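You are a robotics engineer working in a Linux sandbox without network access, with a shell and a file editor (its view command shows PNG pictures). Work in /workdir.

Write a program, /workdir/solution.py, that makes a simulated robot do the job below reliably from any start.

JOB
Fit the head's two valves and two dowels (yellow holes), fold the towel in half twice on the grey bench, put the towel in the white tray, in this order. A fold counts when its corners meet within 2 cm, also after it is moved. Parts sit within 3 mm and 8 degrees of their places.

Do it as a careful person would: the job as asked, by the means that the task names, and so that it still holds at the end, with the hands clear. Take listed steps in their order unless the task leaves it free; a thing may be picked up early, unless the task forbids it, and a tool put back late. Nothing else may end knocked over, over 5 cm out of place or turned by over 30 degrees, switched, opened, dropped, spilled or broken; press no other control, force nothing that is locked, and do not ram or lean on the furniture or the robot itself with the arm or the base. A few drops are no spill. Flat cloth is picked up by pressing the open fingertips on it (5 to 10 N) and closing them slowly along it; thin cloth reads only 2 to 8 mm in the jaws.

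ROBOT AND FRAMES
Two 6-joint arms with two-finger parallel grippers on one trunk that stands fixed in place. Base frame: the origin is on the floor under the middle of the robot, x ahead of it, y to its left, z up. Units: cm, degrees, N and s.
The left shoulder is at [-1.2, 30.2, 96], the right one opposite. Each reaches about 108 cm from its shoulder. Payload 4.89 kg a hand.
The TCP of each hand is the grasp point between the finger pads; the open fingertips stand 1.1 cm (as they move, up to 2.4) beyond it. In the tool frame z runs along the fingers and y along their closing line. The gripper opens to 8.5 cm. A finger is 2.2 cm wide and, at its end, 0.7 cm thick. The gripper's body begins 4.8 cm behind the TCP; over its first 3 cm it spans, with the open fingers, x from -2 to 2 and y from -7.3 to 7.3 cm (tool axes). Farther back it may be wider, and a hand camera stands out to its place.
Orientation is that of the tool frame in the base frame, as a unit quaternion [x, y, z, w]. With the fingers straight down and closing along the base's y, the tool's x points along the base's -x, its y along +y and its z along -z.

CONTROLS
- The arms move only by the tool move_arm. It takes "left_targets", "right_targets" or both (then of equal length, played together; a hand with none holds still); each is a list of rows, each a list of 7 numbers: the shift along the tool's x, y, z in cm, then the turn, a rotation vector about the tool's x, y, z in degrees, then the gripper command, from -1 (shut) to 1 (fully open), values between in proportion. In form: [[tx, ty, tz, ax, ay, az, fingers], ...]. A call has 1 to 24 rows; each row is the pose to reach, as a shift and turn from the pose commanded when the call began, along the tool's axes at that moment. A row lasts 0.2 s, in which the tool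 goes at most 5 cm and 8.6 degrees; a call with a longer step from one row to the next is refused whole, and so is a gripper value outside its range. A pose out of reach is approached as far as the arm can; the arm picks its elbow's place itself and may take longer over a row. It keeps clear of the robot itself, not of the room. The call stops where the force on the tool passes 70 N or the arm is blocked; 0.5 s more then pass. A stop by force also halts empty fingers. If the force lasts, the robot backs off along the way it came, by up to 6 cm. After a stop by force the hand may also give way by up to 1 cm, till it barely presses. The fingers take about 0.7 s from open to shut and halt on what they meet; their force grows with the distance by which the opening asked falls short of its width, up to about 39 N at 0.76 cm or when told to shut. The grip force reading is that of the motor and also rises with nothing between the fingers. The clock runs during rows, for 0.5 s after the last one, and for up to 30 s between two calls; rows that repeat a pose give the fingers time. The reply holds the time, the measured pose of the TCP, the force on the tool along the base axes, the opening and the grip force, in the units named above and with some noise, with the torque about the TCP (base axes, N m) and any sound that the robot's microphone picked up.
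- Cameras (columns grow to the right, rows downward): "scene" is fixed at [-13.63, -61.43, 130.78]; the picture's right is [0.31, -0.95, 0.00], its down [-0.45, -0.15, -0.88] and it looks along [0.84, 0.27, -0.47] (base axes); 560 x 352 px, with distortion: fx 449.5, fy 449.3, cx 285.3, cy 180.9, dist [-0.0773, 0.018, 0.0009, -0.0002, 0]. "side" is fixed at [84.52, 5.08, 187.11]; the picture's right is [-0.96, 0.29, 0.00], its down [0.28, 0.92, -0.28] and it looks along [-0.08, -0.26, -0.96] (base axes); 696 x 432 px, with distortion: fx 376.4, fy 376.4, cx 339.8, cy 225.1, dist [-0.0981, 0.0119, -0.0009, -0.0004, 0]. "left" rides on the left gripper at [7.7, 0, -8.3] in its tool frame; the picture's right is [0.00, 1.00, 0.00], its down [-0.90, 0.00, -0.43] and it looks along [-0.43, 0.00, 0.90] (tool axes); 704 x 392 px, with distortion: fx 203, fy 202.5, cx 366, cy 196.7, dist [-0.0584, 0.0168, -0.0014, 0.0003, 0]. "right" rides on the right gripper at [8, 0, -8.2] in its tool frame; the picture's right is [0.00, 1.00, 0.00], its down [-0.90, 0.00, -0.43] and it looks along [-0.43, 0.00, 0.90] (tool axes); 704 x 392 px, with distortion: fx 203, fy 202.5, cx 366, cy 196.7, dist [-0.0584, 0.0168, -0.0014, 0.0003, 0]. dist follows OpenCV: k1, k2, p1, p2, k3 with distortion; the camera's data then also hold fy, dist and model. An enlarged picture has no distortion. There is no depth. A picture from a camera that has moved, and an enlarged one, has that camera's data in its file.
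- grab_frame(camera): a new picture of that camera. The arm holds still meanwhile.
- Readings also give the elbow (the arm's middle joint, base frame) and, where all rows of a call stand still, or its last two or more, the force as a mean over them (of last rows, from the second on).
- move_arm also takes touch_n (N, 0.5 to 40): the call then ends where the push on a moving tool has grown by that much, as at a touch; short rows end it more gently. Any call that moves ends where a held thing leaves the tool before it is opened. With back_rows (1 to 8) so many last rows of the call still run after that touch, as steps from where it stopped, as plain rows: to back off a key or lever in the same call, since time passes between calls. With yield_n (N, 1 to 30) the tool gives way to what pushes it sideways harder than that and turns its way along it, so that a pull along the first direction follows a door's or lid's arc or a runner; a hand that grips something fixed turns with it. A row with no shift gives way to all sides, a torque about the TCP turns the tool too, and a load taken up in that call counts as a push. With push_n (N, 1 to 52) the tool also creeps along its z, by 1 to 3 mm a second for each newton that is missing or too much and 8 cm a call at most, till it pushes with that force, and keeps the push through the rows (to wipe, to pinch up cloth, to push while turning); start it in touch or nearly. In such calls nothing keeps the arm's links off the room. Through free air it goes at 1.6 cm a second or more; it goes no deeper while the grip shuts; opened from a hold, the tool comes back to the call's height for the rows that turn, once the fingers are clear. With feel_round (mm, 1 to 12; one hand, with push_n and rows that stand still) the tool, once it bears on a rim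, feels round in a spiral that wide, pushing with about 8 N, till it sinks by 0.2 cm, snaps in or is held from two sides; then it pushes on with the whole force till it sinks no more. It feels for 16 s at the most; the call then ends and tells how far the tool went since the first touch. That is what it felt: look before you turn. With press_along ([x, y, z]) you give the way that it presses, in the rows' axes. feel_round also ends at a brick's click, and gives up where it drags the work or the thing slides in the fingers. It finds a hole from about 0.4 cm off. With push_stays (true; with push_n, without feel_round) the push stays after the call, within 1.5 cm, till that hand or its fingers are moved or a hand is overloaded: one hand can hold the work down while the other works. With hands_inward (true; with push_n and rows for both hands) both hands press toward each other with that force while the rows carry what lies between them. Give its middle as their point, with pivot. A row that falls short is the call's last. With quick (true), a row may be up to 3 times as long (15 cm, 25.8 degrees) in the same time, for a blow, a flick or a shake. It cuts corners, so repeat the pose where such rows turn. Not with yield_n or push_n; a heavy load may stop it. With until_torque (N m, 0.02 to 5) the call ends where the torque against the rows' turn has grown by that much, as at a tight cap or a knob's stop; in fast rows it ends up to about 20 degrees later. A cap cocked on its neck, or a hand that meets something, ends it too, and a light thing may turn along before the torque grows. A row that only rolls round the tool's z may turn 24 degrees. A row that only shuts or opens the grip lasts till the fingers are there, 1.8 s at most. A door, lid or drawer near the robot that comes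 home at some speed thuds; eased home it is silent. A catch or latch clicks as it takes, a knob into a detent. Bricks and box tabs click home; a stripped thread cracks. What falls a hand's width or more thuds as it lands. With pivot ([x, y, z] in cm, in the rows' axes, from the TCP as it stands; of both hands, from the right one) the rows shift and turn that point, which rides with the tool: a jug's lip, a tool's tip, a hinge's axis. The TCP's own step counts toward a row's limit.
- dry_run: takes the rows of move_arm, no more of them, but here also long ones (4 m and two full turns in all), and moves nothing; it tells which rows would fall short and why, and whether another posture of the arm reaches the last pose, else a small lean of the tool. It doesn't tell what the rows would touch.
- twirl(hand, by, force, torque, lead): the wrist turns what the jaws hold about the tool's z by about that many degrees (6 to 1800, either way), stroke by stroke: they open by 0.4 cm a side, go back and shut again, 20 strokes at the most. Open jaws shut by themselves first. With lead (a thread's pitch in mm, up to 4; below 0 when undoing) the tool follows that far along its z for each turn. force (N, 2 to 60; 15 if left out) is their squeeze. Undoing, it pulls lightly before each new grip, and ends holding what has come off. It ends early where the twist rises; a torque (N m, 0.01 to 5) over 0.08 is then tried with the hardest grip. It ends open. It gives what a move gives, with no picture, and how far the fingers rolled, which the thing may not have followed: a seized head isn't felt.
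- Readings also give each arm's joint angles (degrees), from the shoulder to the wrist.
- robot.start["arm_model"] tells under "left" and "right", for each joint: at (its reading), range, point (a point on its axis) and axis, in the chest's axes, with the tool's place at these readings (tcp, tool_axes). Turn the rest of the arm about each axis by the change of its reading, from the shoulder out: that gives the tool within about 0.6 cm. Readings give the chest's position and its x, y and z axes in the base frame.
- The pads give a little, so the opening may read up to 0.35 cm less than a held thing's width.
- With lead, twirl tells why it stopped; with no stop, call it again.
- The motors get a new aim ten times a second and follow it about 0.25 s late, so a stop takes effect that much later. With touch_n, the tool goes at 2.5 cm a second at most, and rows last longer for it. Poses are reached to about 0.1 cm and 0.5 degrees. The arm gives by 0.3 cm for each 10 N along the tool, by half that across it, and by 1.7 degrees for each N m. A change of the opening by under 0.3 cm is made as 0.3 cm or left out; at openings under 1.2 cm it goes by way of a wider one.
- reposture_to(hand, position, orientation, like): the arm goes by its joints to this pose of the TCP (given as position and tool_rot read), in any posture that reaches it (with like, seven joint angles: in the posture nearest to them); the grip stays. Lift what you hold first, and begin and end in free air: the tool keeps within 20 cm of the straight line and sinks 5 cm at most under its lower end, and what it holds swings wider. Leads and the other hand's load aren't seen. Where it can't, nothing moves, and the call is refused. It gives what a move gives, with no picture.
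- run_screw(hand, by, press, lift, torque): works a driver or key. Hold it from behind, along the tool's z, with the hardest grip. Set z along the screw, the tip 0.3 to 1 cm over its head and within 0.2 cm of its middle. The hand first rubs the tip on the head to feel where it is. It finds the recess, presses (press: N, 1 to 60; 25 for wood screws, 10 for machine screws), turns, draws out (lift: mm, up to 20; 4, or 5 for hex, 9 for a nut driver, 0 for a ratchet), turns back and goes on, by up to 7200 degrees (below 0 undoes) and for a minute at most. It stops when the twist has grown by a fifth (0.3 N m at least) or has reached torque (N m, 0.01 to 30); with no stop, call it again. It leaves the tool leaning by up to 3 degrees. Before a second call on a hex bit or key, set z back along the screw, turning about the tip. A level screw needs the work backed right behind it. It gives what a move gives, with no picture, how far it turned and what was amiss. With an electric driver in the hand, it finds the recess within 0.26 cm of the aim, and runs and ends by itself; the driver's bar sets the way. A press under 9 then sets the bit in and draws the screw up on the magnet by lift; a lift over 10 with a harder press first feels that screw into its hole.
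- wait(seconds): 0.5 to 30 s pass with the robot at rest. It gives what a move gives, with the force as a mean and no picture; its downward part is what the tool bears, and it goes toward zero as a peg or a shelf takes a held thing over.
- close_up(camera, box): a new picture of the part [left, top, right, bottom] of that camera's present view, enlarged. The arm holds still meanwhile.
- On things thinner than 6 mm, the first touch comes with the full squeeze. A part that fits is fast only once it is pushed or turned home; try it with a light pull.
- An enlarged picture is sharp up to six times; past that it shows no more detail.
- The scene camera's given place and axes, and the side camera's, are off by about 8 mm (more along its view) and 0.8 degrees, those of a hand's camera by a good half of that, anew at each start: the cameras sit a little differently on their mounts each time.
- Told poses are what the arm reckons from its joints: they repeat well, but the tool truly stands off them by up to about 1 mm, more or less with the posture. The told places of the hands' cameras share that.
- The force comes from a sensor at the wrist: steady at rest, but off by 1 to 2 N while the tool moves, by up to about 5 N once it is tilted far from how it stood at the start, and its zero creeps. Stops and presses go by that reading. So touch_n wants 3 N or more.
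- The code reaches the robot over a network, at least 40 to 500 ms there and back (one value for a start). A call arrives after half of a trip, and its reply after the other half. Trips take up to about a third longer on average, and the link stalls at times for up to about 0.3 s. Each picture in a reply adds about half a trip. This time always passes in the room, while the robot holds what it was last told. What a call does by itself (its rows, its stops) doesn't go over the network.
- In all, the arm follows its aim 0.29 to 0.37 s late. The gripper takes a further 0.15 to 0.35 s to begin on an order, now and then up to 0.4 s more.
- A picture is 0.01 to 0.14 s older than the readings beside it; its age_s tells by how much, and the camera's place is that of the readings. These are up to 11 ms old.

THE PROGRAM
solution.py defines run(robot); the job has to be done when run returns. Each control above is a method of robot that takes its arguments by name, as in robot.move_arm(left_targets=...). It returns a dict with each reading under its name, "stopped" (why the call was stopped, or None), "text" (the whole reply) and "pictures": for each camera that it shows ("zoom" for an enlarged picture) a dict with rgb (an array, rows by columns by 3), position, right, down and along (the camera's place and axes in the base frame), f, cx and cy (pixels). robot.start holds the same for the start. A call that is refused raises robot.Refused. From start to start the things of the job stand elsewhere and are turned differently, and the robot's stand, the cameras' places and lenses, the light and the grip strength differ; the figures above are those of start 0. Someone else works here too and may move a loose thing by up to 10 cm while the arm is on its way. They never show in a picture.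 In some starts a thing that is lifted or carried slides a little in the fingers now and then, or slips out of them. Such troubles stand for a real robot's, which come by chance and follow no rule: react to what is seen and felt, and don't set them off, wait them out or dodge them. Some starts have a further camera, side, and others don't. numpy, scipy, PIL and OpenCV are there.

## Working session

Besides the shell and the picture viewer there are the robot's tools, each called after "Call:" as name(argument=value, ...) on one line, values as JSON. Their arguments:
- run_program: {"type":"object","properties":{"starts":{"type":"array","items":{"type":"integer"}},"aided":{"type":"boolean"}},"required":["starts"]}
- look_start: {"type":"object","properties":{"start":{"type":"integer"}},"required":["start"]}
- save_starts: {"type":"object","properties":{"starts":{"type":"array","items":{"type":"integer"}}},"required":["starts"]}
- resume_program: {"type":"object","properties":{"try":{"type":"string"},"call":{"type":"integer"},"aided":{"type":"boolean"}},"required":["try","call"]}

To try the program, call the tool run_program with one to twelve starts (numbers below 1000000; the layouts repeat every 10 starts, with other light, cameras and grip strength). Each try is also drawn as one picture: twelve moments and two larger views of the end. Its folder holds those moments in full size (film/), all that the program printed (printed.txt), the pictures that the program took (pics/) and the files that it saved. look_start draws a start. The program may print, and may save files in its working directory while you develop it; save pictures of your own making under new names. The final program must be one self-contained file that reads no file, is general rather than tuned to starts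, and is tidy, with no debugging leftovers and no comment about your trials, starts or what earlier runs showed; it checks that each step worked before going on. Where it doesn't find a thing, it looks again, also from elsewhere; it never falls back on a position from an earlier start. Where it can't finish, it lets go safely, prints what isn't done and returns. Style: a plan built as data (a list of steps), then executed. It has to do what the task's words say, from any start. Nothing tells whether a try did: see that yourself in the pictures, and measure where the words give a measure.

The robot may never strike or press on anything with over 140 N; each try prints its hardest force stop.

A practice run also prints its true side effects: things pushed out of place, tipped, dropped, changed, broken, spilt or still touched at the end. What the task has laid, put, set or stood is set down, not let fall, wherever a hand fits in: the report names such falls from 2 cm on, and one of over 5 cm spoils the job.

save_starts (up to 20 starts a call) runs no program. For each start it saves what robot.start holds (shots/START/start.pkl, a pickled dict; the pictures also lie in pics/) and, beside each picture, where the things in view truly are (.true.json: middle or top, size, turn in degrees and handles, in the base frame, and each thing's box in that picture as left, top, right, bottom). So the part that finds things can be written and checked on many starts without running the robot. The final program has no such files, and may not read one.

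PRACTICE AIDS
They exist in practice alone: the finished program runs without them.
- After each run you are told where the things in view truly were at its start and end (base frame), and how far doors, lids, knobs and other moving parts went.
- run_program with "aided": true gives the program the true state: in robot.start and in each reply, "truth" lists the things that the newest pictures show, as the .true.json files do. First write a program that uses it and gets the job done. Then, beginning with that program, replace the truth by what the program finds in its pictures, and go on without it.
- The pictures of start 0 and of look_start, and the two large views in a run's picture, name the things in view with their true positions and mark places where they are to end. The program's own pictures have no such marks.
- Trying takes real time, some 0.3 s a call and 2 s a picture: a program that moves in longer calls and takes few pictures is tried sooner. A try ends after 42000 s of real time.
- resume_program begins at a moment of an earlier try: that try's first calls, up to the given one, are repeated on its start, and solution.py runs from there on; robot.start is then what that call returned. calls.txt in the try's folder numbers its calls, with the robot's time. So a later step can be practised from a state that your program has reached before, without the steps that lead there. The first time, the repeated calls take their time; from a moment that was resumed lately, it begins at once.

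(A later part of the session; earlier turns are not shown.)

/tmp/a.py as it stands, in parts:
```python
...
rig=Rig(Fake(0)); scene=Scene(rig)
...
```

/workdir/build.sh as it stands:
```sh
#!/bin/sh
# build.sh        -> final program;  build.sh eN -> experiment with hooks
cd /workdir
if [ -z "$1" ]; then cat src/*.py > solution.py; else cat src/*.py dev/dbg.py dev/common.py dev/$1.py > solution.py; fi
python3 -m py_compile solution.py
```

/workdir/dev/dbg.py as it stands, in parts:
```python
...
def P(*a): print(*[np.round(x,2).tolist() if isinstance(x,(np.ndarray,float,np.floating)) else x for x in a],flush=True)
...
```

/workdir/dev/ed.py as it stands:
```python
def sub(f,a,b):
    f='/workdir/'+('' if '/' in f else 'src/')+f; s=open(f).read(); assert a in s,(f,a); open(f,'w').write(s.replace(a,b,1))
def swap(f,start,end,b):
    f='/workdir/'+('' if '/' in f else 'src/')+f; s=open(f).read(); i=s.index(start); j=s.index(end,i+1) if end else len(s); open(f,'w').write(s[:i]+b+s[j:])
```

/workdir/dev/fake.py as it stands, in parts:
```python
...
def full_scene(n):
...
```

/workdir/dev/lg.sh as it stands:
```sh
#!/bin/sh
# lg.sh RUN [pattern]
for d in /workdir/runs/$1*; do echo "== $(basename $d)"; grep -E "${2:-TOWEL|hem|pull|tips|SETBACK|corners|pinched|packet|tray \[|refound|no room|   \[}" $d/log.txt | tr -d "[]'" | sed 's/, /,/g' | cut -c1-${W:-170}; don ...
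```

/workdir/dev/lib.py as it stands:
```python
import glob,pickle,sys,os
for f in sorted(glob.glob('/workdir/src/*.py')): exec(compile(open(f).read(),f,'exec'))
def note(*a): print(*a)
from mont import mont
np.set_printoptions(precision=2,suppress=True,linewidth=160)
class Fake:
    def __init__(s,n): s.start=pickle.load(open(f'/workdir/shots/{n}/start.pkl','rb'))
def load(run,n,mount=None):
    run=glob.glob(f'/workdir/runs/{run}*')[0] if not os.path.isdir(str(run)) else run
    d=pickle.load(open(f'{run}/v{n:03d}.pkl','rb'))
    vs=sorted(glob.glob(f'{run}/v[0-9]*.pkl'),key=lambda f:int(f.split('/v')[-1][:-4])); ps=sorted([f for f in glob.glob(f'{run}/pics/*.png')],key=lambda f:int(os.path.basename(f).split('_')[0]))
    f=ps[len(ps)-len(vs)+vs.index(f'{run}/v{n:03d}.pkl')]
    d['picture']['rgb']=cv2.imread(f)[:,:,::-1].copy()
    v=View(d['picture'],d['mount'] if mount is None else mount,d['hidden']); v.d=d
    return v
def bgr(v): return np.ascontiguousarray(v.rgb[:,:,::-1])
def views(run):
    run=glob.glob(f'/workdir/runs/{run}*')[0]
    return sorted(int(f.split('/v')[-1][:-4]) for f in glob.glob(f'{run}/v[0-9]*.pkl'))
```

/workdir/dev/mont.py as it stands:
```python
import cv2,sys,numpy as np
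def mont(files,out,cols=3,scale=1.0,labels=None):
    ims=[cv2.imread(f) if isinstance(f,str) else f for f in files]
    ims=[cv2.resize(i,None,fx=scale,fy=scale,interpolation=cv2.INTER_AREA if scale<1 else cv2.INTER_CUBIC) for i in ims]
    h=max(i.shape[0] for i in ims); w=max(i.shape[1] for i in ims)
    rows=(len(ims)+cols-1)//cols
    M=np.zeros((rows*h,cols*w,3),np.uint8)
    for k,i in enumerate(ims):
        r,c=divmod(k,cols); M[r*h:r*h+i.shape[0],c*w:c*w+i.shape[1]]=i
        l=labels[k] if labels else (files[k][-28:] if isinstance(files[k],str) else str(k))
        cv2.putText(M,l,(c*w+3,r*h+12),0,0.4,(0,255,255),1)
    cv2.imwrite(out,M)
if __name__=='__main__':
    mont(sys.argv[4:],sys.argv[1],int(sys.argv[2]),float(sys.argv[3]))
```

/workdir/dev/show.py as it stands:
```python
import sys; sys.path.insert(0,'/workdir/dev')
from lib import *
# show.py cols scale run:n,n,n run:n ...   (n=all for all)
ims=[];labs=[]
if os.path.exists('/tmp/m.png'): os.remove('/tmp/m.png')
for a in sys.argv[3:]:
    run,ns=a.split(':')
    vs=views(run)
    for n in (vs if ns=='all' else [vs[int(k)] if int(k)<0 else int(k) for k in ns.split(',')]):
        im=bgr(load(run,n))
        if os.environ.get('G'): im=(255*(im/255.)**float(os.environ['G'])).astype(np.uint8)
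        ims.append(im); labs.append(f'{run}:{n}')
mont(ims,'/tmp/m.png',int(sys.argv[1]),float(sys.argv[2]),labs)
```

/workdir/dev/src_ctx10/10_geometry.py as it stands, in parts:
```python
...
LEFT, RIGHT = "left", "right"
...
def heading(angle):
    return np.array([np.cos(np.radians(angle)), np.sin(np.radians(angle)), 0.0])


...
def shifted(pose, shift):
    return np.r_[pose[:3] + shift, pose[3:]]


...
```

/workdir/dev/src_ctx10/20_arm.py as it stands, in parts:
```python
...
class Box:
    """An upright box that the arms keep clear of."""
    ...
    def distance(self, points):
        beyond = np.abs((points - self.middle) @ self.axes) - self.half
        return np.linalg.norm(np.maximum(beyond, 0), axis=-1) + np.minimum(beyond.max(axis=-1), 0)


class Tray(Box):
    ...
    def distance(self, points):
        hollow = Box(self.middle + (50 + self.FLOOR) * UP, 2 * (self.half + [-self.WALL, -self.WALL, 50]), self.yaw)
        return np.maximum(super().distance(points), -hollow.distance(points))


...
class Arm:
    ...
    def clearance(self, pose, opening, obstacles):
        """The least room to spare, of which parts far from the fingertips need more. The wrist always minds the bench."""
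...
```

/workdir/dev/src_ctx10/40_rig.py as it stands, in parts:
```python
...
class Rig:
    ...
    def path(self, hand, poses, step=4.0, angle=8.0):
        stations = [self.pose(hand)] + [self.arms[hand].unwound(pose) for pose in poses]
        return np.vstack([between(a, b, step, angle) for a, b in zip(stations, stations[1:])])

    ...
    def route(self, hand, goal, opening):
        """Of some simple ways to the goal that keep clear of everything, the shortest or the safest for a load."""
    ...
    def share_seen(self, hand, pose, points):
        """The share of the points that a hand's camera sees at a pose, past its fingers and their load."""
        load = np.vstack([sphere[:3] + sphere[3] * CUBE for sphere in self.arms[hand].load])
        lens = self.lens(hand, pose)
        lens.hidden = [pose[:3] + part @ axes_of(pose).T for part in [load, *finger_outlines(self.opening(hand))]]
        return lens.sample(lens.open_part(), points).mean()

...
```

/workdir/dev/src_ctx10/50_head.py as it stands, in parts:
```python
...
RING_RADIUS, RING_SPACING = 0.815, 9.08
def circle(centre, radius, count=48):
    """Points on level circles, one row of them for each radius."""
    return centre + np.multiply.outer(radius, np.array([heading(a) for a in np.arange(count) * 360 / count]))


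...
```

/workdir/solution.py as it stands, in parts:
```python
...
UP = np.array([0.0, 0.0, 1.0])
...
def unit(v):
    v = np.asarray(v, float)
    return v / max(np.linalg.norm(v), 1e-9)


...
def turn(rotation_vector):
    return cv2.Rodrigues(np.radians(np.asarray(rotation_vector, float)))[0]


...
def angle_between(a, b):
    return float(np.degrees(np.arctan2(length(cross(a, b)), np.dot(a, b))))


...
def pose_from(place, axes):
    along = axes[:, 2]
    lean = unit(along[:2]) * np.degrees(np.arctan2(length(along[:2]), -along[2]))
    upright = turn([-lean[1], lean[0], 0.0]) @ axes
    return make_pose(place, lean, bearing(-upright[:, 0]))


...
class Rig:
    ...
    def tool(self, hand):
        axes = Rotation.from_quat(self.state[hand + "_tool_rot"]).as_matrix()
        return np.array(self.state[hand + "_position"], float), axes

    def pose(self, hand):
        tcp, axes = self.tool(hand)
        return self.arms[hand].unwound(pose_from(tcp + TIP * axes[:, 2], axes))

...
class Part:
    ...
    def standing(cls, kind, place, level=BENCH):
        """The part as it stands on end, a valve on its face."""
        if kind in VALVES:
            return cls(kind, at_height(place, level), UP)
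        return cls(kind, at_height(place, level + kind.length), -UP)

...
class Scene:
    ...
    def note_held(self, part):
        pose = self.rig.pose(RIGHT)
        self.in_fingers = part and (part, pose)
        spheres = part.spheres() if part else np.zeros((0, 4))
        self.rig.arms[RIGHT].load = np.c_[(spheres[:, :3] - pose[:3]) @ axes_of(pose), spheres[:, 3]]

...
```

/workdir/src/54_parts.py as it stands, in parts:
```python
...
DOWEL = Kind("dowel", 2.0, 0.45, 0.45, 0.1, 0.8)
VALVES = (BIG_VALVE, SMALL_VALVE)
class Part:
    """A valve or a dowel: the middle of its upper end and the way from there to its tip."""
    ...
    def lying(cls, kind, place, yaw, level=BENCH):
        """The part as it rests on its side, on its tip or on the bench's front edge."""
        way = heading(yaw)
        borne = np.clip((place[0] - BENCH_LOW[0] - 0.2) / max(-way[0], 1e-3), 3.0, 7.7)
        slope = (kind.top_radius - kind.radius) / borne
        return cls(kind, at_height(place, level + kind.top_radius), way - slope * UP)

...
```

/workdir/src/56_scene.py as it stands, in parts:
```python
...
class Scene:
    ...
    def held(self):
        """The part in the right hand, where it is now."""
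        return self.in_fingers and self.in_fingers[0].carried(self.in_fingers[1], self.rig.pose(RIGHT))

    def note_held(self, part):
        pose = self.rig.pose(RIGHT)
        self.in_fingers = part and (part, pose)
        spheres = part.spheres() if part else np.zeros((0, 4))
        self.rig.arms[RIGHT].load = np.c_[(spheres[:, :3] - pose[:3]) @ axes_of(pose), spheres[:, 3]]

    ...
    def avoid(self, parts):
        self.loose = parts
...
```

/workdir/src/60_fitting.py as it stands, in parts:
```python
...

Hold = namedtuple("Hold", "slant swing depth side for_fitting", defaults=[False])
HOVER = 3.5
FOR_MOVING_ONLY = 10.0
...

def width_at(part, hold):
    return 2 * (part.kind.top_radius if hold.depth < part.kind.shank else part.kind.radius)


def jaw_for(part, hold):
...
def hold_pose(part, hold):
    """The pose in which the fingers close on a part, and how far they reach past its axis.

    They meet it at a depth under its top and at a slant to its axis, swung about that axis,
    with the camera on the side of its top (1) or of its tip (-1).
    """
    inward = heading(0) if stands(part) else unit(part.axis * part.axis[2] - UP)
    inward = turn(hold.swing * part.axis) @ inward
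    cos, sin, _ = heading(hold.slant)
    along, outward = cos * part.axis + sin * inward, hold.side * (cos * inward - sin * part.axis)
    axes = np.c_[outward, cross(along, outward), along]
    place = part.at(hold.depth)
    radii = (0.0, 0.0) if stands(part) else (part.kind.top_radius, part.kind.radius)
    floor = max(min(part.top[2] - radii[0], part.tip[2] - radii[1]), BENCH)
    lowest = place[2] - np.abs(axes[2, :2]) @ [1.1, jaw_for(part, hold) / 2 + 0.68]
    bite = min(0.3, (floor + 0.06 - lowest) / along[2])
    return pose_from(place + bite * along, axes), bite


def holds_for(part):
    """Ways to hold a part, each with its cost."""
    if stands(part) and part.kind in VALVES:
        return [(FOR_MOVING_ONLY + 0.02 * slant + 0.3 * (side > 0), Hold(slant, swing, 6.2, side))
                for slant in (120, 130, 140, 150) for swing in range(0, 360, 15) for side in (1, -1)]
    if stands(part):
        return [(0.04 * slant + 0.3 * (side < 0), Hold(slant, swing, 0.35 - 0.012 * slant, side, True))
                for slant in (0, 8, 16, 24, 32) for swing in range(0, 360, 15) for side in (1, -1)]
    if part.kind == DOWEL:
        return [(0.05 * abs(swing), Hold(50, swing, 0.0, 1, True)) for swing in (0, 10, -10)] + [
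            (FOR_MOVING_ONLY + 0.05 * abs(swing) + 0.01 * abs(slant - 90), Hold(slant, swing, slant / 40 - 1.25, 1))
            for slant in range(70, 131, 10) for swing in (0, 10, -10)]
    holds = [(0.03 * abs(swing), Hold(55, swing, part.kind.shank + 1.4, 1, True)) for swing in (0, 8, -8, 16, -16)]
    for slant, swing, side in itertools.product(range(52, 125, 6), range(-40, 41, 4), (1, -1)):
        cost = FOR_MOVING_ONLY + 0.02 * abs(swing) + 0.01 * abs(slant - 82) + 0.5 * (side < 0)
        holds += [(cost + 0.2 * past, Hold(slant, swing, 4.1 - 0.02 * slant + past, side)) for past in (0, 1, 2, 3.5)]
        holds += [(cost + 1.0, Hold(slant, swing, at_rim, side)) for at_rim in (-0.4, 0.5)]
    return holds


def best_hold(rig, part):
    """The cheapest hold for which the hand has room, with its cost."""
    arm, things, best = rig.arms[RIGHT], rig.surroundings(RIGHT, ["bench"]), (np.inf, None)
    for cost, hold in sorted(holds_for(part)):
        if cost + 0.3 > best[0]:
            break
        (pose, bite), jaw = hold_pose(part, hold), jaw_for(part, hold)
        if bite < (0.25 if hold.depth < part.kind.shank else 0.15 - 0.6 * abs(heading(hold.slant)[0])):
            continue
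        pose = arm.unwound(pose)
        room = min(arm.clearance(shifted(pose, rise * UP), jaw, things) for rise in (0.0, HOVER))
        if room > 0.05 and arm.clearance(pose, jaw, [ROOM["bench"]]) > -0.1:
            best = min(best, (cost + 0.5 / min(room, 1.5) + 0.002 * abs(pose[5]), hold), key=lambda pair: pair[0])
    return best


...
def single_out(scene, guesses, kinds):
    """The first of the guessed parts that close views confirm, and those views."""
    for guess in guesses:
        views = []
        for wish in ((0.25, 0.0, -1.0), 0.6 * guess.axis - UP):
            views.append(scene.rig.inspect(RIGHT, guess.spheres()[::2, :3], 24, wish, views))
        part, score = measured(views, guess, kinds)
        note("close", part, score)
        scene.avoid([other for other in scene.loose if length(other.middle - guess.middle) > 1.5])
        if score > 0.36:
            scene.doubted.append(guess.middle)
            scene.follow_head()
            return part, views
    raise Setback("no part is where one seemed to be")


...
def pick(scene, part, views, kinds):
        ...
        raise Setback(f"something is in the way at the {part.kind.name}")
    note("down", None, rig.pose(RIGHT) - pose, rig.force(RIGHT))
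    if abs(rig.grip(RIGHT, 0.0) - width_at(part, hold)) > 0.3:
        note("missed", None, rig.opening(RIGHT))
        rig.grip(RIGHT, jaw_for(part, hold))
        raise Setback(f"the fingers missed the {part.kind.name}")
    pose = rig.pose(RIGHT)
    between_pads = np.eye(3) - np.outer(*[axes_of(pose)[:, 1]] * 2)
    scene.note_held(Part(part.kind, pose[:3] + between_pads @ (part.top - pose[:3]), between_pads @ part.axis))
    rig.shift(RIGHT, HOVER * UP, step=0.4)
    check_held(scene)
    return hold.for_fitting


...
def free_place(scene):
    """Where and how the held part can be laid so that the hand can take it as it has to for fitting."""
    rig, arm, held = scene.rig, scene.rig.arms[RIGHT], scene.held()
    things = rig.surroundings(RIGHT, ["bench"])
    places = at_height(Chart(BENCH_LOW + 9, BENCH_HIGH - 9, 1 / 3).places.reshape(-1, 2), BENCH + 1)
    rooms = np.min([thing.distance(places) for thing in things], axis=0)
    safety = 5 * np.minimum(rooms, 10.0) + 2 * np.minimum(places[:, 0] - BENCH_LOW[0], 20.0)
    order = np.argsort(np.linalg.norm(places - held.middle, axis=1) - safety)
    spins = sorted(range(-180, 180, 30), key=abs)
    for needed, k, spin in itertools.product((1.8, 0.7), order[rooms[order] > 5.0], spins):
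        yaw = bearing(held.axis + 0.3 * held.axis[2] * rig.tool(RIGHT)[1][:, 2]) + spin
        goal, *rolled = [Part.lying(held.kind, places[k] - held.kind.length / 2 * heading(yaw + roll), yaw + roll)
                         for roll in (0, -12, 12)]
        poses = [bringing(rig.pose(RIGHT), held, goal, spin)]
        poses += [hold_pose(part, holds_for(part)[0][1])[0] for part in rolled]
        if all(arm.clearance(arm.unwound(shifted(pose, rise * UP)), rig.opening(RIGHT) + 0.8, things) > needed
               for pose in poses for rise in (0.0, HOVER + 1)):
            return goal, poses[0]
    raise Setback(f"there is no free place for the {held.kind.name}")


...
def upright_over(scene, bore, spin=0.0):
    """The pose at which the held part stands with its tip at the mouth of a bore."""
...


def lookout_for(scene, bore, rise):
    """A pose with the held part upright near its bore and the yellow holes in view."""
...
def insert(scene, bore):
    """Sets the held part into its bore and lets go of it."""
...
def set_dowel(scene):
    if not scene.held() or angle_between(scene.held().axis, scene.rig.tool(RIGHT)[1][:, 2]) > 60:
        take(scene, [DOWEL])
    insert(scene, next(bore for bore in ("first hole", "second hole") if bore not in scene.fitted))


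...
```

```bash
cd /workdir && grep -h -E "hold .*\[50, " runs/*/log.txt | head -3; cat > dev/p1.py <<'E'
from ed import *
F='60_fitting.py'
swap(F,'''        return [(0.05 * abs(swing), Hold(50''','    holds = [(0.03 * abs(swing)','''        holds = [(0.1 * (slant - 30), Hold(slant, 0, 3.24 - 0.048 * slant, -1, True)) for slant in (30, 35, 40)]
        return holds + [(FOR_MOVING_ONLY + 0.02 * abs(slant - 90), Hold(slant, 0, 2.6 - 0.018 * slant, 1))
                        for slant in range(70, 131, 10)]
''')
sub(F,'''        if bite < (0.25 if hold.depth < part.kind.shank else 0.15 - 0.6 * abs(heading(hold.slant)[0])):
''','''        needed = 0.25 if hold.depth < part.kind.shank else 0.15 - 0.6 * abs(heading(hold.slant)[0])
        if part.kind in VALVES and bite < needed:
''')
E
python3 dev/p1.py; cat > /tmp/t10.py <<'E'
import sys; sys.path.insert(0,'/workdir/dev')
from fake import *
for n in (7,2,5):
    scene=full_scene(n); rig=scene.rig; scene.avoid([]); arm=rig.arms[RIGHT]
    rig.obstacles['towel']=Box((82,-10,75),(26,26,4))
    print('layout',n,scene.head.middle)
    for x in (64,70,76,82,88,94,100):
        row=[]
        for y in (-68,-60,-55,-45,-35,-28,-20):
            if min(t.distance(np.array([x,y,74.])) for k,t in rig.obstacles.items() if k!='bench')<2: row.append(' '*12); continue
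            s=''
            for yaw in range(0,360,30):
                c,h=best_hold(rig,Part.lying(DOWEL,np.array([x,y]),yaw)); s+='x' if h is None else '.' if not h.for_fitting else str((h.slant-30)//5)
            row.append(s)
        print(x,'|'.join(row))
E
python3 /tmp/t10.py
```

```text
layout 7 [ 70.42 -37.5   83.03]
64             |.....x....1.|2....x......|            |            |            |......x..200
70             |.....x..x...|0....x1.....|            |            |            |            
76             |            |.....x......|            |            |x...xxxxxxxx|            
82 xx...xxxx.xx|2....x......|.....x......|.xxx..xxx...|            |.....xx...xx|            
88             |            |            |            |......x.....|......x.....|            
94             |            |            |            |...1..x.....|...2..x.....|            
100             |            |            |            |...x..x..x..|...x..x..xx.|...xx.x..xx.
layout 2 [ 68.78 -43.36  83.03]
64 xxx..xxx.x0x|...xxx..xx.x|            |            |            |.x....xx.200|.01...x..200
70 xxxxxxxxx.xx|            |            |            |            |x.....xx....|            
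76 xxxxxxxxx.xx|            |.xxxxxxxx...|            |            |.....2x.....|            
82 xxxxxxxxx.xx|            |.x...x.x...x|            |....x.x..xx.|....2.x.....|            
88             |            |            |            |......x.....|......x.....|            
94             |            |            |            |...2..x.....|......x.....|            
100             |            |            |            |...x..x..x..|...x..x..xx.|..xxx.x..xx.
layout 5 [ 74.24 -48.69  83.03]
64             |xxxxxxxxxxxx|            |            |.0....x0.000|.02..22..200|.002..x..200
70             |xxxxxxxxxxxx|            |            |x.....x0..00|.0...22.....|            
76             |xxxxxxxxxxxx|            |            |x.....xx...0|.2....x.....|            
82 xx.x.xxxxxxx|xxxxxxxxxxxx|            |            |......x....1|.2....x.....|            
88 xx...xxxxxxx|            |            |            |            |......x.....|            
94 xxx..xxxxxxx|            |            |            |            |...2..x.....|            
100 xxxx.xxxxxxx|            |            |            |            |...x..x..xx.|...xx.x..xx.
```

```bash
cd /workdir && cat > dev/p1.py <<'E'
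from ed import *
F='60_fitting.py'
swap(F,'''        holds = [(0.1 * (slant - 30)''','    holds = [(0.03 * abs(swing)','''        by_end = [(0.04 * abs(slant - 50) + 0.5 * (side < 0), Hold(slant, 0, 2.58 - 0.031 * slant, side, True))
                  for slant in range(40, 61, 5) for side in (1, -1)]
        return by_end + [(FOR_MOVING_ONLY + 0.02 * abs(slant - 90) + 0.1 * abs(swing),
                          Hold(slant, swing, 2.6 - 0.018 * slant, 1))
                         for slant in range(70, 141, 5) for swing in (0, 5, -5, 10, -10)]
''')
sub(F,'scene.rig.tool(RIGHT)[1][:, 2]) > 60','scene.rig.tool(RIGHT)[1][:, 2]) > 65')
E
python3 dev/p1.py; sed -i 's/(7,2,5)/(7,2)/' /tmp/t10.py; python3 /tmp/t10.py;  tail -1 runs/096_start87/calls.txt | cut -c1-100; ./build.sh e48 && echo 'FITTED,FIRST,LAST={"big guide":BIG_VALVE,"small guide":SMALL_VALVE,"first hole":DOWEL},6,8' >> solution.py
```

```text
layout 7 [ 70.42 -37.5   83.03]
64             |4....x646544|46...x.....4|            |            |            |4......66444
70             |6....x.6..64|4....x......|            |            |            |            
76             |            |.6....43....|            |            |....xxx665xx|            
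82 x....xxx645.|6....x.66464|66....6666..|..x5666xx...|            |.....x66656x|            
88             |            |            |            |...35.x.65..|...64.x..566|            
94             |            |            |            |.564..x..546|6666..x...66|            
100             |            |            |            |664...x...45|666...x...55|666.x.x....6
layout 2 [ 68.78 -43.36  83.03]
64 x....xx...43|4....x..xx.2|            |            |            |4.....x.5444|444466566444
70 xxxxxxxxx..x|            |            |            |            |3.....x66566|            
76 xxxxxxxxx.xx|            |.xx..xxx....|            |            |.....3466566|            
82 xxxx.xxxx...|            |......6.....|            |.....66545..|6..645666566|            
88             |            |            |            |..665.x.6545|65464.x..566|            
94             |            |            |            |6664..x..545|5666..x...66|            
100             |            |            |            |665...x...45|556...x...55|666.x.x....6
835 1487.2 s move_arm
```

Call:
resume_program(try="096_start87", call=457, aided=true)

```text
start 87: the program ran to its end; ended at 1416 s after 309 calls; force stops 0; side effects: none; picture: runs/097_start87/film.png
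truly, at the start (base frame, cm): scraped cylinder head middle [69.0, -36.9, 78.0], turned 57.0 degrees; big lapped valve middle [82.4, -61.4, 73.8], turned 4.0 degrees; small lapped valve middle [69.1, -55.0, 73.7], turned -34.0 degrees; dowel sleeve middle [64.0, -64.8, 77.6], turned -79.0 degrees; dowel sleeve middle [64.6, -68.1, 77.6], turned -79.0 degrees; towel middle [85.4, -5.6, 74.7], its own corners [[84.4, -10.0, 73.1], [90.6, -15.5, 75.3], [91.8, -2.9, 73.4], [73.1, 5.1, 73.1]], 33% lying open; grey bench top [83.4, -28.8, 73.0], turned -90.0 degrees; white tray top [97.1, -55.2, 73.4], turned -90.0 degrees; valve block middle [69.0, -65.6, 75.2], turned -79.0 degrees
truly, at the end (base frame, cm): scraped cylinder head middle [69.0, -27.1, 78.0], turned 57.0 degrees; big lapped valve middle [69.3, -26.6, 77.7], turned -97.0 degrees; small lapped valve middle [71.7, -28.4, 77.7], turned -82.0 degrees; dowel sleeve middle [79.3, -37.5, 73.4], turned 136.0 degrees; dowel sleeve middle [74.9, -27.4, 83.2], turned -56.0 degrees; towel middle [85.4, -5.6, 74.7], its own corners [[84.4, -10.0, 73.1], [90.6, -15.5, 75.3], [91.8, -2.9, 73.4], [73.1, 5.1, 73.1]], 33% lying open; grey bench top [83.4, -28.8, 73.0], turned -90.0 degrees; white tray top [97.1, -55.2, 73.4], turned -90.0 degrees; white tray middle [97.1, -55.2, 74.4], turned -90.0 degrees; valve block middle [69.0, -65.6, 75.2], turned -79.0 degrees
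set the second dowel into its hole: no part is where one seemed to be
set the second dowel into its hole: the fingers missed the dowel
set the second dowel into its hole: the hand has no room at the dowel
set the second dowel into its hole: the hand has no room at the dowel
set the second dowel into its hole: the fingers missed the dowel
set the second dowel into its hole: the hand has no room at the dowel
```

```bash
cd /workdir && dev/lg.sh "097" "STEP|SETB|hold|slid|SLID|in hand|last|laid|touch|felt|seat|pressed|let go|   \["
```

```text
== 097_start87
0 822s STEP set the second dowel into its hole
60 938s SETBACK Setback(no part is where one seemed to be) 
61 940s STEP set the second dowel into its hole
112 1032s hold 3.47 60,0,0.72,1,True
115 1043s last dowel < small -9.53,-30.15,-0.65 tilt 0 90 > 0.32
118 1049s SETBACK Setback(the fingers missed the dowel) 
120 1052s STEP set the second dowel into its hole
160 1122s hold inf None
160 1122s SETBACK Setback(the hand has no room at the dowel) 
161 1126s STEP set the second dowel into its hole
188 1173s hold inf None
188 1173s SETBACK Setback(the hand has no room at the dowel) 
189 1177s STEP set the second dowel into its hole
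245 1286s hold 3.49 60,0,0.72,1,True
248 1297s last dowel < small -9.45,-36.87,-0.65 tilt 0 90 > 0.27
251 1303s SETBACK Setback(the fingers missed the dowel) 
253 1306s STEP set the second dowel into its hole
306 1412s hold inf None
306 1412s SETBACK Setback(the hand has no room at the dowel) 
```

```bash
cd /workdir && dev/lg.sh "097" "guess|close" | grep -E "guess|> 0\.[3-9]" ; python3 - <<'E'
import sys; sys.path.insert(0,'/workdir/dev')
from lib import *
V=views('097'); print(V[:45])
for n in (V[8],V[30],115,160,188,248):
    if n in V: print(n,[(t['centre'],t['tilt']) for t in load('097',n).d['truth'] if 'dowel' in t['name']], load('097',n).d['openings'])
E
```

```text
35 877s guess 68.08,-70.27,0.22,66.88,-70.28,0.22,106.26,-18.63,0.17,61.68,-10.75,0.17
52 921s close dowel < dowel -7.18,6.7,0.83 tilt 1 0 > 0.31
82 969s guess 67.19,-70.48,0.26,68.2,-70.38,0.22,66.16,-70.26,0.21,105.97,-74.1,0.17
99 1008s close dowel < dowel -7.14,6.71,0.83 tilt 1 0 > 0.3
107 1026s close dowel < small -9.6,-30.2,-0.65 tilt 0 90 > 0.4
154 1108s guess 78.61,-37.14,0.32,65.07,-69.13,0.3,79.42,-37.64,0.29,67.22,-70.49,0.26
159 1122s close dowel < dowel -0.04,-0.03,0.05 tilt 90 90 > 0.65
182 1160s guess 79.35,-37.69,0.32,66.9,-70.47,0.27,78.81,-37.21,0.25,65.09,-70.02,0.22
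187 1173s close dowel < dowel -0.09,0.05,0.05 tilt 90 90 > 0.64
220 1228s guess 79.09,-37.46,0.41,106.21,-18.62,0.21,66.78,-70.21,0.19,70.98,15.54,0.17
240 1280s close dowel < small -9.49,-36.9,-0.65 tilt 0 90 > 0.38
274 1339s guess 79.04,-37.51,0.46,67.08,-70.58,0.23,99.47,11.25,0.2,106.25,-18.73,0.2
296 1392s close dowel < dowel -7.14,6.71,0.83 tilt 1 0 > 0.33
300 1397s close dowel < dowel -5.39,4.92,0.83 tilt 1 0 > 0.31
305 1412s close dowel < dowel -0.05,0.01,0.05 tilt 90 90 > 0.55
[2, 4, 6, 8, 10, 12, 14, 16, 18, 20, 22, 24, 26, 27, 29, 31, 33, 35, 37, 39, 41, 43, 46, 48, 50, 52, 54, 56, 58, 60, 63, 65, 67, 69, 71, 73, 74, 76, 78, 80, 82, 85, 87, 89, 91]
18 [([74.9, -34.0, 83.2], 1)] {'left': 8.53, 'right': 0.0}
63 [([74.9, -34.0, 83.2], 1)] {'left': 8.53, 'right': 0.0}
115 [([74.9, -34.0, 83.2], 1)] {'left': 8.53, 'right': 1.59}
160 [([74.9, -30.7, 83.2], 1)] {'left': 8.53, 'right': 0.0}
188 [([74.9, -30.7, 83.2], 1)] {'left': 8.53, 'right': 0.0}
248 [([74.9, -27.4, 83.2], 1)] {'left': 8.53, 'right': 1.59}
```

```bash
cd /workdir && python3 - <<'E'
import glob,re,numpy as np
picks=drops=0; true=[]; false=[]
for f in sorted(glob.glob('runs/*/log.txt')):
    step=''
    for l in open(f):
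        if 'STEP' in l: step=l
        if 'set the' in step and 'dowel' in step:
            if ' last ' in l: picks+=1
            if 'SETBACK' in l and ('held thing' in l or 'not in the fingers' in l): drops+=1; print(f,l[:90].strip())
        m=re.search(r'close dowel < (\w+).*?\[(.*?)\] tilt (\d+) (\d+) > ([-\d.]+)',l)
        if m:
            d=np.linalg.norm(eval(m[2])); (true if m[1]=='dowel' and d<0.45 else false).append((float(m[5]),int(m[4])))
print(picks,drops)
print('true',len(true),sorted(true)[:14]); print('false',len(false),sorted(false)[-10:])
E
```

```text
runs/091_start87/log.txt 251 474s SETBACK Setback('the right hand did not arrive (stopped in row 8 (right hand): th
runs/094_start87/log.txt 113 771s SETBACK Setback('the right hand did not arrive (stopped in row 9 (right hand): th
runs/096_start87/log.txt 32 823s SETBACK Setback('the right hand did not arrive (stopped in row 5 (right hand): the
111 3
true 136 [(0.5, 90), (0.53, 90), (0.55, 0), (0.55, 90), (0.59, 0), (0.6, 0), (0.6, 0), (0.61, 90), (0.62, 0), (0.62, 0), (0.62, 90), (0.62, 90), (0.63, 0), (0.63, 90)]
false 94 [(0.33, 0), (0.35, 90), (0.36, 90), (0.37, 90), (0.37, 90), (0.38, 90), (0.38, 90), (0.39, 90), (0.4, 90), (0.44, 0)]
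```

```bash
cd /workdir && cat > dev/p1.py <<'E'
from ed import *
F='60_fitting.py'
sub(F,'"slant swing depth side for_fitting", defaults=[False])','"slant swing depth side for_fitting by_ends", defaults=[False, False])')
sub(F,'''def width_at(part, hold):
''','''def width_at(part, hold):
    if hold.by_ends:
        return part.kind.length
''')
sub(F,'''    with the camera on the side of its top (1) or of its tip (-1).
''','''    with the camera on the side of its top (1) or of its tip (-1). To hold it by its ends,
    the hand is then turned by a quarter round it.
''')
sub(F,'''    return pose_from(place + bite * along, axes), bite
''','''    twist = turn(90 * hold.by_ends * UP)
    return pose_from(part.middle + twist @ (place + bite * along - part.middle), twist @ axes), bite
''')
swap(F,'''        by_end = [(0.04''','    holds = [(0.03 * abs(swing)','''        holds = [(0.04 * abs(slant - 50) + 0.5 * (side < 0), Hold(slant, 0, 2.58 - 0.031 * slant, side, True))
                 for slant in range(40, 61, 5) for side in (1, -1)]
        for slant, swing, by_ends in itertools.product(range(70, 141, 5), range(-10, 11, 5), (False, True)):
            cost = FOR_MOVING_ONLY + 0.02 * abs(slant - 90) + 0.1 * abs(swing) + 0.5 * by_ends
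            holds.append((cost, Hold(slant, swing, 2.6 - 0.018 * slant, 1, False, by_ends)))
        return holds
''')
sub(F,'''    scene.note_held(Part(part.kind, pose[:3] + between_pads @ (part.top - pose[:3]), between_pads @ part.axis))
''','''    middle = pose[:3] + between_pads @ (part.middle - pose[:3])
    axis = part.axis if hold.by_ends else unit(between_pads @ part.axis)
    scene.note_held(Part(part.kind, middle - part.kind.length / 2 * axis, axis))
''')
sub(F,'        if score > 0.36:','        if score > (0.36 if part.kind in VALVES else 0.45):')
E
python3 dev/p1.py; sed -i 's/(7,2)/(2,)/' /tmp/t10.py; python3 /tmp/t10.py;  tail -1 runs/097_start87/calls.txt | cut -c1-100; ./build.sh e48 && echo 'FITTED,FIRST,LAST={"big guide":BIG_VALVE,"small guide":SMALL_VALVE,"first hole":DOWEL},6,8' >> solution.py
```

```text
layout 2 [ 68.78 -43.36  83.03]
64 ..........43|4..........2|            |            |            |4.......5444|444466566444
70 xxxxxxxxx..x|            |            |            |            |3......66566|            
76 xxxxxxxxx.xx|            |.....x......|            |            |.....3466566|            
82 xxxx.x..x...|            |......6.....|            |.....66545..|6..645666566|            
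88             |            |            |            |..665...6545|65464....566|            
94             |            |            |            |6664.....545|5666......66|            
100             |            |            |            |665.......45|556.......55|666...x....6
766 1416.4 s move_arm
```

Call:
resume_program(try="097_start87", call=766, aided=true)

```text
start 87: the program ran to its end; ended at 1932 s after 286 calls; force stops 0; side effects: none; picture: runs/098_start87/film.png
truly, at the start (base frame, cm): scraped cylinder head middle [69.0, -36.9, 78.0], turned 57.0 degrees; big lapped valve middle [82.4, -61.4, 73.8], turned 4.0 degrees; small lapped valve middle [69.1, -55.0, 73.7], turned -34.0 degrees; dowel sleeve middle [64.0, -64.8, 77.6], turned -79.0 degrees; dowel sleeve middle [64.6, -68.1, 77.6], turned -79.0 degrees; towel middle [85.4, -5.6, 74.7], its own corners [[84.4, -10.0, 73.1], [90.6, -15.5, 75.3], [91.8, -2.9, 73.4], [73.1, 5.1, 73.1]], 33% lying open; grey bench top [83.4, -28.8, 73.0], turned -90.0 degrees; white tray top [97.1, -55.2, 73.4], turned -90.0 degrees; valve block middle [69.0, -65.6, 75.2], turned -79.0 degrees
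truly, at the end (base frame, cm): scraped cylinder head middle [69.0, -27.1, 78.0], turned 57.0 degrees; small lapped valve middle [71.7, -28.4, 77.7], turned -82.0 degrees; dowel sleeve middle [81.5, -53.2, 73.4], turned 128.0 degrees; dowel sleeve middle [74.9, -27.4, 83.2], turned -56.0 degrees; towel middle [85.4, -5.6, 74.7], its own corners [[84.4, -10.0, 73.1], [90.6, -15.5, 75.3], [91.8, -2.9, 73.4], [73.1, 5.1, 73.1]], 33% lying open; grey bench top [83.4, -28.8, 73.0], turned -90.0 degrees; white tray top [97.1, -55.2, 73.4], turned -90.0 degrees; valve block middle [69.0, -65.6, 75.2], turned -79.0 degrees; white tray middle [97.1, -55.2, 74.4], turned -90.0 degrees
set the second dowel into its hole: the fingers missed the dowel
set the second dowel into its hole: the fingers missed the dowel
set the second dowel into its hole: the right hand did not arrive (stopped in row 5 (right hand): the held thing left the tool; the commanded pose is now the measured one)
set the second dowel into its hole: the fingers missed the dowel
set the second dowel into its hole: the fingers missed the dowel
set the second dowel into its hole: the fingers missed the dowel
```

```bash
cd /workdir && dev/lg.sh "098" "STEP|SETB|hold|slid|SLID|in hand|last|laid|touch|felt|seat|pressed|let go|   \["
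```

```text
== 098_start87
0 1416s STEP set the second dowel into its hole
41 1485s hold 11.28 105,0,0.71,1,False,True
43 1489s last dowel < dowel 0.01,0.24,0.05 tilt 90 90 > 0.53
47 1497s in hand dowel < dowel -0.13,-0.04,-0.01 tilt 90 90 > 0.0 0.0 0.0,0.0,0.0,0.0 0.53,0.0,0.0
49 1502s in hand dowel < dowel 0.0,-0.16,0.02 tilt 90 90 > -0.0 0.0 -0.0,0.0,0.0,0.0 0.38,0.0,0.0
50 1506s laid dowel < dowel 0.0,-0.2,0.05 tilt 90 90 > -0.03,0.04,-0.01,0.21,-0.16,0.09
51 1507s let go 2.88 2.83 -1.2,0.3,0.2
61 1520s hold 0.36 50,0,1.03,1,True,False
64 1531s last dowel < dowel -0.08,-0.07,0.05 tilt 90 90 > 0.42
67 1538s SETBACK Setback(the fingers missed the dowel) 
69 1541s STEP set the second dowel into its hole
100 1592s hold 0.34 50,0,1.03,1,True,False
103 1602s last dowel < dowel -0.1,-0.12,0.05 tilt 90 90 > 0.5
106 1608s SETBACK Setback(the fingers missed the dowel) 
108 1612s STEP set the second dowel into its hole
139 1660s hold 0.36 50,0,1.03,1,True,False
142 1670s last dowel < dowel -0.01,-0.12,0.05 tilt 90 90 > 0.5
146 1678s in hand dowel < dowel -0.01,-0.08,-0.02 tilt 89 90 > 0.06 0.34 0.19,-0.11,0.27,-0.05 0.0,0.03,0.35
   148 stopped in row 5 (right hand): the held thing left the tool; the commanded pose is now the measured one {}
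148 1683s SETBACK Setback(the right hand did not arrive (stopped in row 5 (right hand): the held thing left the tool; the commanded pose is now the measured one)) 
149 1684s STEP set the second dowel into its hole
176 1727s hold 11.89 120,0,0.44,1,False,True
179 1739s last dowel < dowel 0.26,0.16,0.05 tilt 90 90 > 0.6
183 1746s in hand dowel < dowel 0.01,-0.04,-0.0 tilt 90 90 > 0.0 0.0 0.0,0.0,0.0,0.0 0.5,0.0,0.0
186 1754s in hand dowel < dowel -0.06,-0.12,0.05 tilt 90 90 > 0.0 0.0 0.0,0.0,0.0,0.0 0.48,0.0,0.0
187 1757s laid dowel < dowel 0.0,-0.1,-0.05 tilt 90 90 > 0.05,0.04,0.03,0.11,-0.06,0.08
188 1759s let go 2.8 2.75 -1.9,0.1,0.5
198 1772s hold 0.36 50,0,1.03,1,True,False
201 1782s last dowel < dowel -0.03,-0.05,0.05 tilt 90 90 > 0.48
204 1788s SETBACK Setback(the fingers missed the dowel) 
206 1792s STEP set the second dowel into its hole
237 1840s hold 0.34 50,0,1.03,1,True,False
240 1850s last dowel < dowel -0.1,-0.09,0.05 tilt 90 90 > 0.56
243 1857s SETBACK Setback(the fingers missed the dowel) 
245 1860s STEP set the second dowel into its hole
276 1912s hold 0.37 50,0,1.03,1,True,False
279 1922s last dowel < dowel -0.01,-0.09,0.05 tilt 90 90 > 0.48
282 1929s SETBACK Setback(the fingers missed the dowel) 
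```

```bash
cd /workdir && dev/lg.sh "098" "down|missed" | grep -v SETB; python3 dev/show.py 3 0.55 098_start87:64,142,146
```

```text
== 098_start87
44 1492s down 0.0,-0.0,0.04,-0.03,0.05,-0.14 -1.7,-0.1,0.5
65 1534s down -0.04,0.01,0.02,0.07,-0.06,0.06 1.5,1.5,-1.9
66 1536s missed 0.0
104 1605s down 0.04,-0.05,0.06,0.23,-0.29,-0.41 1.0,2.1,-1.3
105 1607s missed 0.0
143 1673s down 0.03,0.08,0.01,0.17,-0.08,-0.07 1.2,1.4,-0.9
180 1742s down 0.05,0.02,0.01,-0.23,0.45,0.2 -0.8,0.4,1.4
202 1785s down -0.07,-0.01,-0.02,0.04,0.13,-0.19 0.8,1.8,0.0
203 1787s missed 0.0
241 1854s down -0.1,-0.03,-0.02,-0.02,0.31,-0.14 1.4,2.1,-0.5
242 1856s missed 0.0
280 1925s down 0.02,0.0,-0.05,-0.31,-0.1,0.13 1.2,1.2,-1.0
281 1927s missed 0.0
```

View /tmp/m.png

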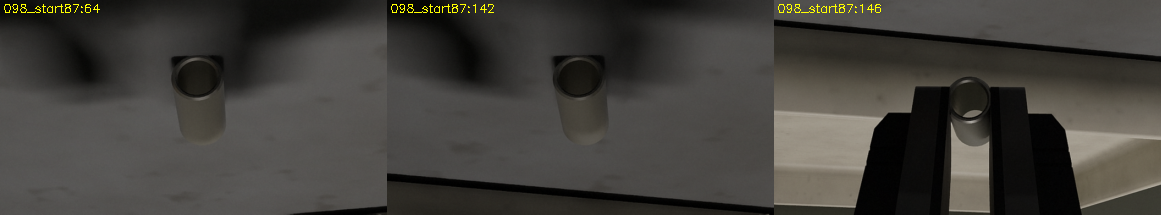

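```bash
cd /workdir && cat > /tmp/t11.py <<'E'
import sys; sys.path.insert(0,'/workdir/dev')
from fake import *
for slant in (75,80,90):
  out=[]
  for n in range(10):
    scene=full_scene(n); rig=scene.rig; scene.avoid([]); arm=rig.arms[RIGHT]; rig.opening=lambda h:0.9
    rig.obstacles['towel']=Box((82,-10,75),(26,26,4))
    part=Part.lying(DOWEL,np.array([84,-34]),0); rig.P[RIGHT]=hold_pose(part,Hold(slant,0,0.2,1))[0]; scene.note_held(part); rig.P[RIGHT]=P0=shifted(rig.P[RIGHT],14*UP)
    for bore in ('first hole','second hole'):
        try:
            rig.P[RIGHT]=P0
            p=lookout_for(scene,bore,2*UP); rig.route(RIGHT,p,0.9); rig.P[RIGHT]=p
            rings = np.vstack([circle(hole, RING_RADIUS + 0.3, 12) for hole in scene.head.holes])
            q=shifted(upright_over(scene,bore),-0.5*UP)
            out.append('%.1f/%.1f'%(rig.share_seen(RIGHT,p,rings),(lambda l:(setattr(arm,'load',np.zeros((0,4))),rig.clearance(RIGHT,q,0.9),setattr(arm,'load',l))[1])(arm.load)))
        except Setback as e: out.append(str(e)[18:27])
  print(slant,out)
E
python3 /tmp/t11.py
```

```text
75 ['0.9/0.2', '0.9/0.2', '0.9/0.2', '0.8/0.2', '0.9/0.2', '0.8/-1.7', '0.9/0.2', '0.9/0.2', '0.9/-1.8', '0.9/0.2', '0.5/-2.6', '0.9/0.2', '0.4/-2.6', '0.9/0.2', '0.9/0.2', '0.9/0.2', '0.9/0.2', '0.9/-1.9', '0.9/0.2', '0.9/0.2']
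80 ['0.8/-0.2', '0.8/-0.2', '0.7/-0.2', '0.8/-0.3', '0.8/-0.2', '0.6/-2.0', '0.3/-3.7', ' no room', ' no room', '0.8/-0.2', '0.3/-3.7', '0.8/-0.2', '0.3/-2.7', '0.8/-0.2', ' no room', '0.8/-0.2', '0.7/-0.2', '0.5/-0.5', '0.8/-0.2', '0.8/-0.6']
90 [' no room', ' no room', ' no room', ' no room', ' no room', ' no room', ' no room', ' no room', ' no room', ' no room', ' no room', ' no room', ' no room', ' no room', ' no room', ' no room', ' no room', ' no room', ' no room', ' no room']
```

```bash
cd /workdir && cat > dev/p1.py <<'E'
from ed import *
F='60_fitting.py'
sub(F,'Hold(slant, 0, 2.58 - 0.031 * slant, side, True))','Hold(slant, 0, 3.0 - 0.031 * slant, side))')
sub(F,'''    if not scene.held() or angle_between(scene.held().axis, scene.rig.tool(RIGHT)[1][:, 2]) > 65:''','''    if not scene.held() or scene.slant() > 36:''')
sub('56_scene.py','''    def note_held(self, part):''','''    def slant(self):
        """The angle between the held part and the fingers."""
        return angle_between(self.held().axis, self.rig.tool(RIGHT)[1][:, 2])

    def note_held(self, part):''')
sub(F,'''                         for roll in (0, -12, 12)]
''','''                         for roll in (0, -12, 12)]
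        if held.kind == DOWEL and scene.slant() < 65:
            goal, rolled = Part.standing(DOWEL, places[k]), []
''')
sub(F,'can be laid so that','can be set down so that')
E
python3 dev/p1.py; ./build.sh e48 && echo 'FITTED,FIRST,LAST={"big guide":BIG_VALVE,"small guide":SMALL_VALVE,"first hole":DOWEL},6,8' >> solution.py
```

```text
(no output)
```

Call:
resume_program(try="097_start87", call=766, aided=true)

```text
start 87: the program ran to its end; ended at 1631 s after 121 calls; force stops 0; side effects: none; picture: runs/099_start87/film.png
truly, at the start (base frame, cm): scraped cylinder head middle [69.0, -36.9, 78.0], turned 57.0 degrees; big lapped valve middle [82.4, -61.4, 73.8], turned 4.0 degrees; small lapped valve middle [69.1, -55.0, 73.7], turned -34.0 degrees; dowel sleeve middle [64.0, -64.8, 77.6], turned -79.0 degrees; dowel sleeve middle [64.6, -68.1, 77.6], turned -79.0 degrees; towel middle [85.4, -5.6, 74.7], its own corners [[84.4, -10.0, 73.1], [90.6, -15.5, 75.3], [91.8, -2.9, 73.4], [73.1, 5.1, 73.1]], 33% lying open; grey bench top [83.4, -28.8, 73.0], turned -90.0 degrees; white tray top [97.1, -55.2, 73.4], turned -90.0 degrees; valve block middle [69.0, -65.6, 75.2], turned -79.0 degrees
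truly, at the end (base frame, cm): scraped cylinder head middle [69.0, -27.1, 78.0], turned 57.0 degrees; big lapped valve middle [69.3, -26.6, 77.7], turned -97.0 degrees; small lapped valve middle [71.7, -28.4, 77.7], turned -82.0 degrees; dowel sleeve middle [65.9, -27.7, 83.2], turned -60.0 degrees; dowel sleeve middle [74.9, -27.4, 83.2], turned -56.0 degrees; towel middle [85.4, -5.6, 74.7], its own corners [[84.4, -10.0, 73.1], [90.6, -15.5, 75.3], [91.8, -2.9, 73.4], [73.1, 5.1, 73.1]], 33% lying open; grey bench top [83.4, -28.8, 73.0], turned -90.0 degrees; white tray top [97.1, -55.2, 73.4], turned -90.0 degrees; valve block middle [69.0, -65.6, 75.2], turned -79.0 degrees; white tray middle [97.1, -55.2, 74.4], turned -90.0 degrees
```

```bash
cd /workdir && dev/lg.sh "099" "STEP|SETB|hold|slid|SLID|last|laid|touch|felt|seat|pressed|   \["
```

```text
== 099_start87
0 1416s STEP set the second dowel into its hole
41 1482s hold 11.29 105,0,0.71,1,False,True
43 1486s last dowel < dowel 0.06,0.22,0.05 tilt 90 90 > 0.63
50 1503s laid dowel < dowel -0.1,-0.1,-0.05 tilt 90 90 > 0.02,-0.01,0.01,0.05,-0.26,-0.02
61 1517s hold 0.37 50,0,1.45,1,False,False
64 1526s last dowel < dowel -0.13,0.01,0.05 tilt 90 90 > 0.4
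72 1544s laid dowel < dowel 0.0,-0.1,0.0 tilt 179 0 > -0.01,0.03,0.07,-0.25,0.01,-0.18
83 1560s hold 0.33 0,180,0.35,1,True,False
86 1571s last dowel < dowel -0.04,-0.01,0.0 tilt 179 0 > 0.63
98 1593s touch -0.02,0.02,-0.15,0.1,0.07,0.06 -1.2,0.0,0.5
99 1596s felt 0.04,0.02,-0.53,0.42,0.16,0.06 -2.7,-0.2,16.4
102 1602s STEP press the second dowel home
105 1603s seat dowel < dowel -0.03,-0.08,-0.27 tilt 180 0 > 0.61,0.74,0.62 0.05999999865889549 0.0
108 1605s seat dowel < dowel -0.02,-0.06,-0.27 tilt 180 0 > 0.58,0.72,0.65 0.05000000074505806 0.0
112 1620s pressed 0.24 -2.6,-0.4,14.8
113 1622s pressed -0.03 -3.9,-0.2,29.4
114 1625s pressed -0.06 -3.6,-0.5,51.4
115 1628s pressed -0.05 -0.1,0.1,3.9
119 1631s seat dowel < dowel -0.03,-0.04,0.03 tilt 179 0 > 0.71,0.75,0.66 0.029999999329447746 0.0
```

```bash
cd /workdir && cat > dev/strip.py <<'E'
"""Builds the final program: the sources without the development hooks."""
import ast,glob,sys
text=''.join(open(f).read() for f in sorted(glob.glob('/workdir/src/*.py')))
lines=text.split('\n'); drop=set()
def hook(n): return isinstance(n,ast.Expr) and isinstance(n.value,ast.Call) and getattr(n.value.func,'id',None) in ('note','HOOK','tw')
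for n in ast.walk(ast.parse(text)):
    if hook(n): drop|=set(range(n.lineno-1,n.end_lineno))
    for field in ('body','orelse'):
        b=getattr(n,field,None)
        if isinstance(b,list) and b and all(map(hook,b)): print('EMPTY BODY at',n.lineno)
out='\n'.join(l for k,l in enumerate(lines) if k not in drop)
tree=ast.parse(out)
open('/workdir/solution.py','w').write(out)
names=[n.id for n in ast.walk(tree) if isinstance(n,ast.Name)]
assert not {'note','HOOK','tw','trace'}&set(names)
loads={n.id for n in ast.walk(tree) if isinstance(n,ast.Name) and isinstance(n.ctx,ast.Load)}
attrs={n.attr for n in ast.walk(tree) if isinstance(n,ast.Attribute) and isinstance(n.ctx,ast.Load)}
for n in ast.walk(tree):
    if isinstance(n,(ast.FunctionDef,ast.ClassDef)) and n.name not in loads|attrs|{'run','__init__'}: print('unused',n.name)
    if isinstance(n,ast.Attribute) and isinstance(n.ctx,ast.Store) and n.attr not in attrs: print('unused attr',n.attr,n.lineno)
    if isinstance(n,ast.FunctionDef):
        L={m.id for m in ast.walk(n) if isinstance(m,ast.Name) and isinstance(m.ctx,ast.Load)}
        for m in ast.walk(n):
            if isinstance(m,ast.Name) and isinstance(m.ctx,ast.Store) and m.id not in L|{'_'}: print('unused local',n.name,m.id,m.lineno)
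            if isinstance(m,ast.arg) and m.arg not in L|{'self','cls'}: print('unused arg',n.name,m.arg)
for n in tree.body:
    if isinstance(n,ast.Assign):
        for m in ast.walk(n):
            if isinstance(m,ast.Name) and isinstance(m.ctx,ast.Store) and m.id not in loads: print('unused global',m.id)
for k,l in enumerate(out.split('\n')):
    if len(l)>120: print('long',k+1,len(l),l.strip()[:70])
print(len(out.split('\n')),'lines')
E
sed -i 's|then cat src/\*.py > solution.py;|then python3 dev/strip.py;|' build.sh; ./build.sh
```

```text
unused local fit_circle rest 606
unused arg edges eye
long 240 122 """The least room to spare, of which parts far from the fingertips nee
long 659 121 errors = [np.linalg.norm(View(picture, values[4:]).on_level(edge, DECK
long 862 122 """For each pixel the cosine and sine of twice its gradient's angle, f
long 961 121 found = [edges.fit_standing(Part.standing(kind, middle, level), 0.2) f
long 1515 121 """Whether a close view from some side shows the rim of the part in th
long 1627 123 bulks.append(np.ptp(view.sample(image, beside)[..., 0], axis=1) * view
long 1975 123 """The spots at two corners. Where an open towel is too narrow, they l
2428 lines
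```

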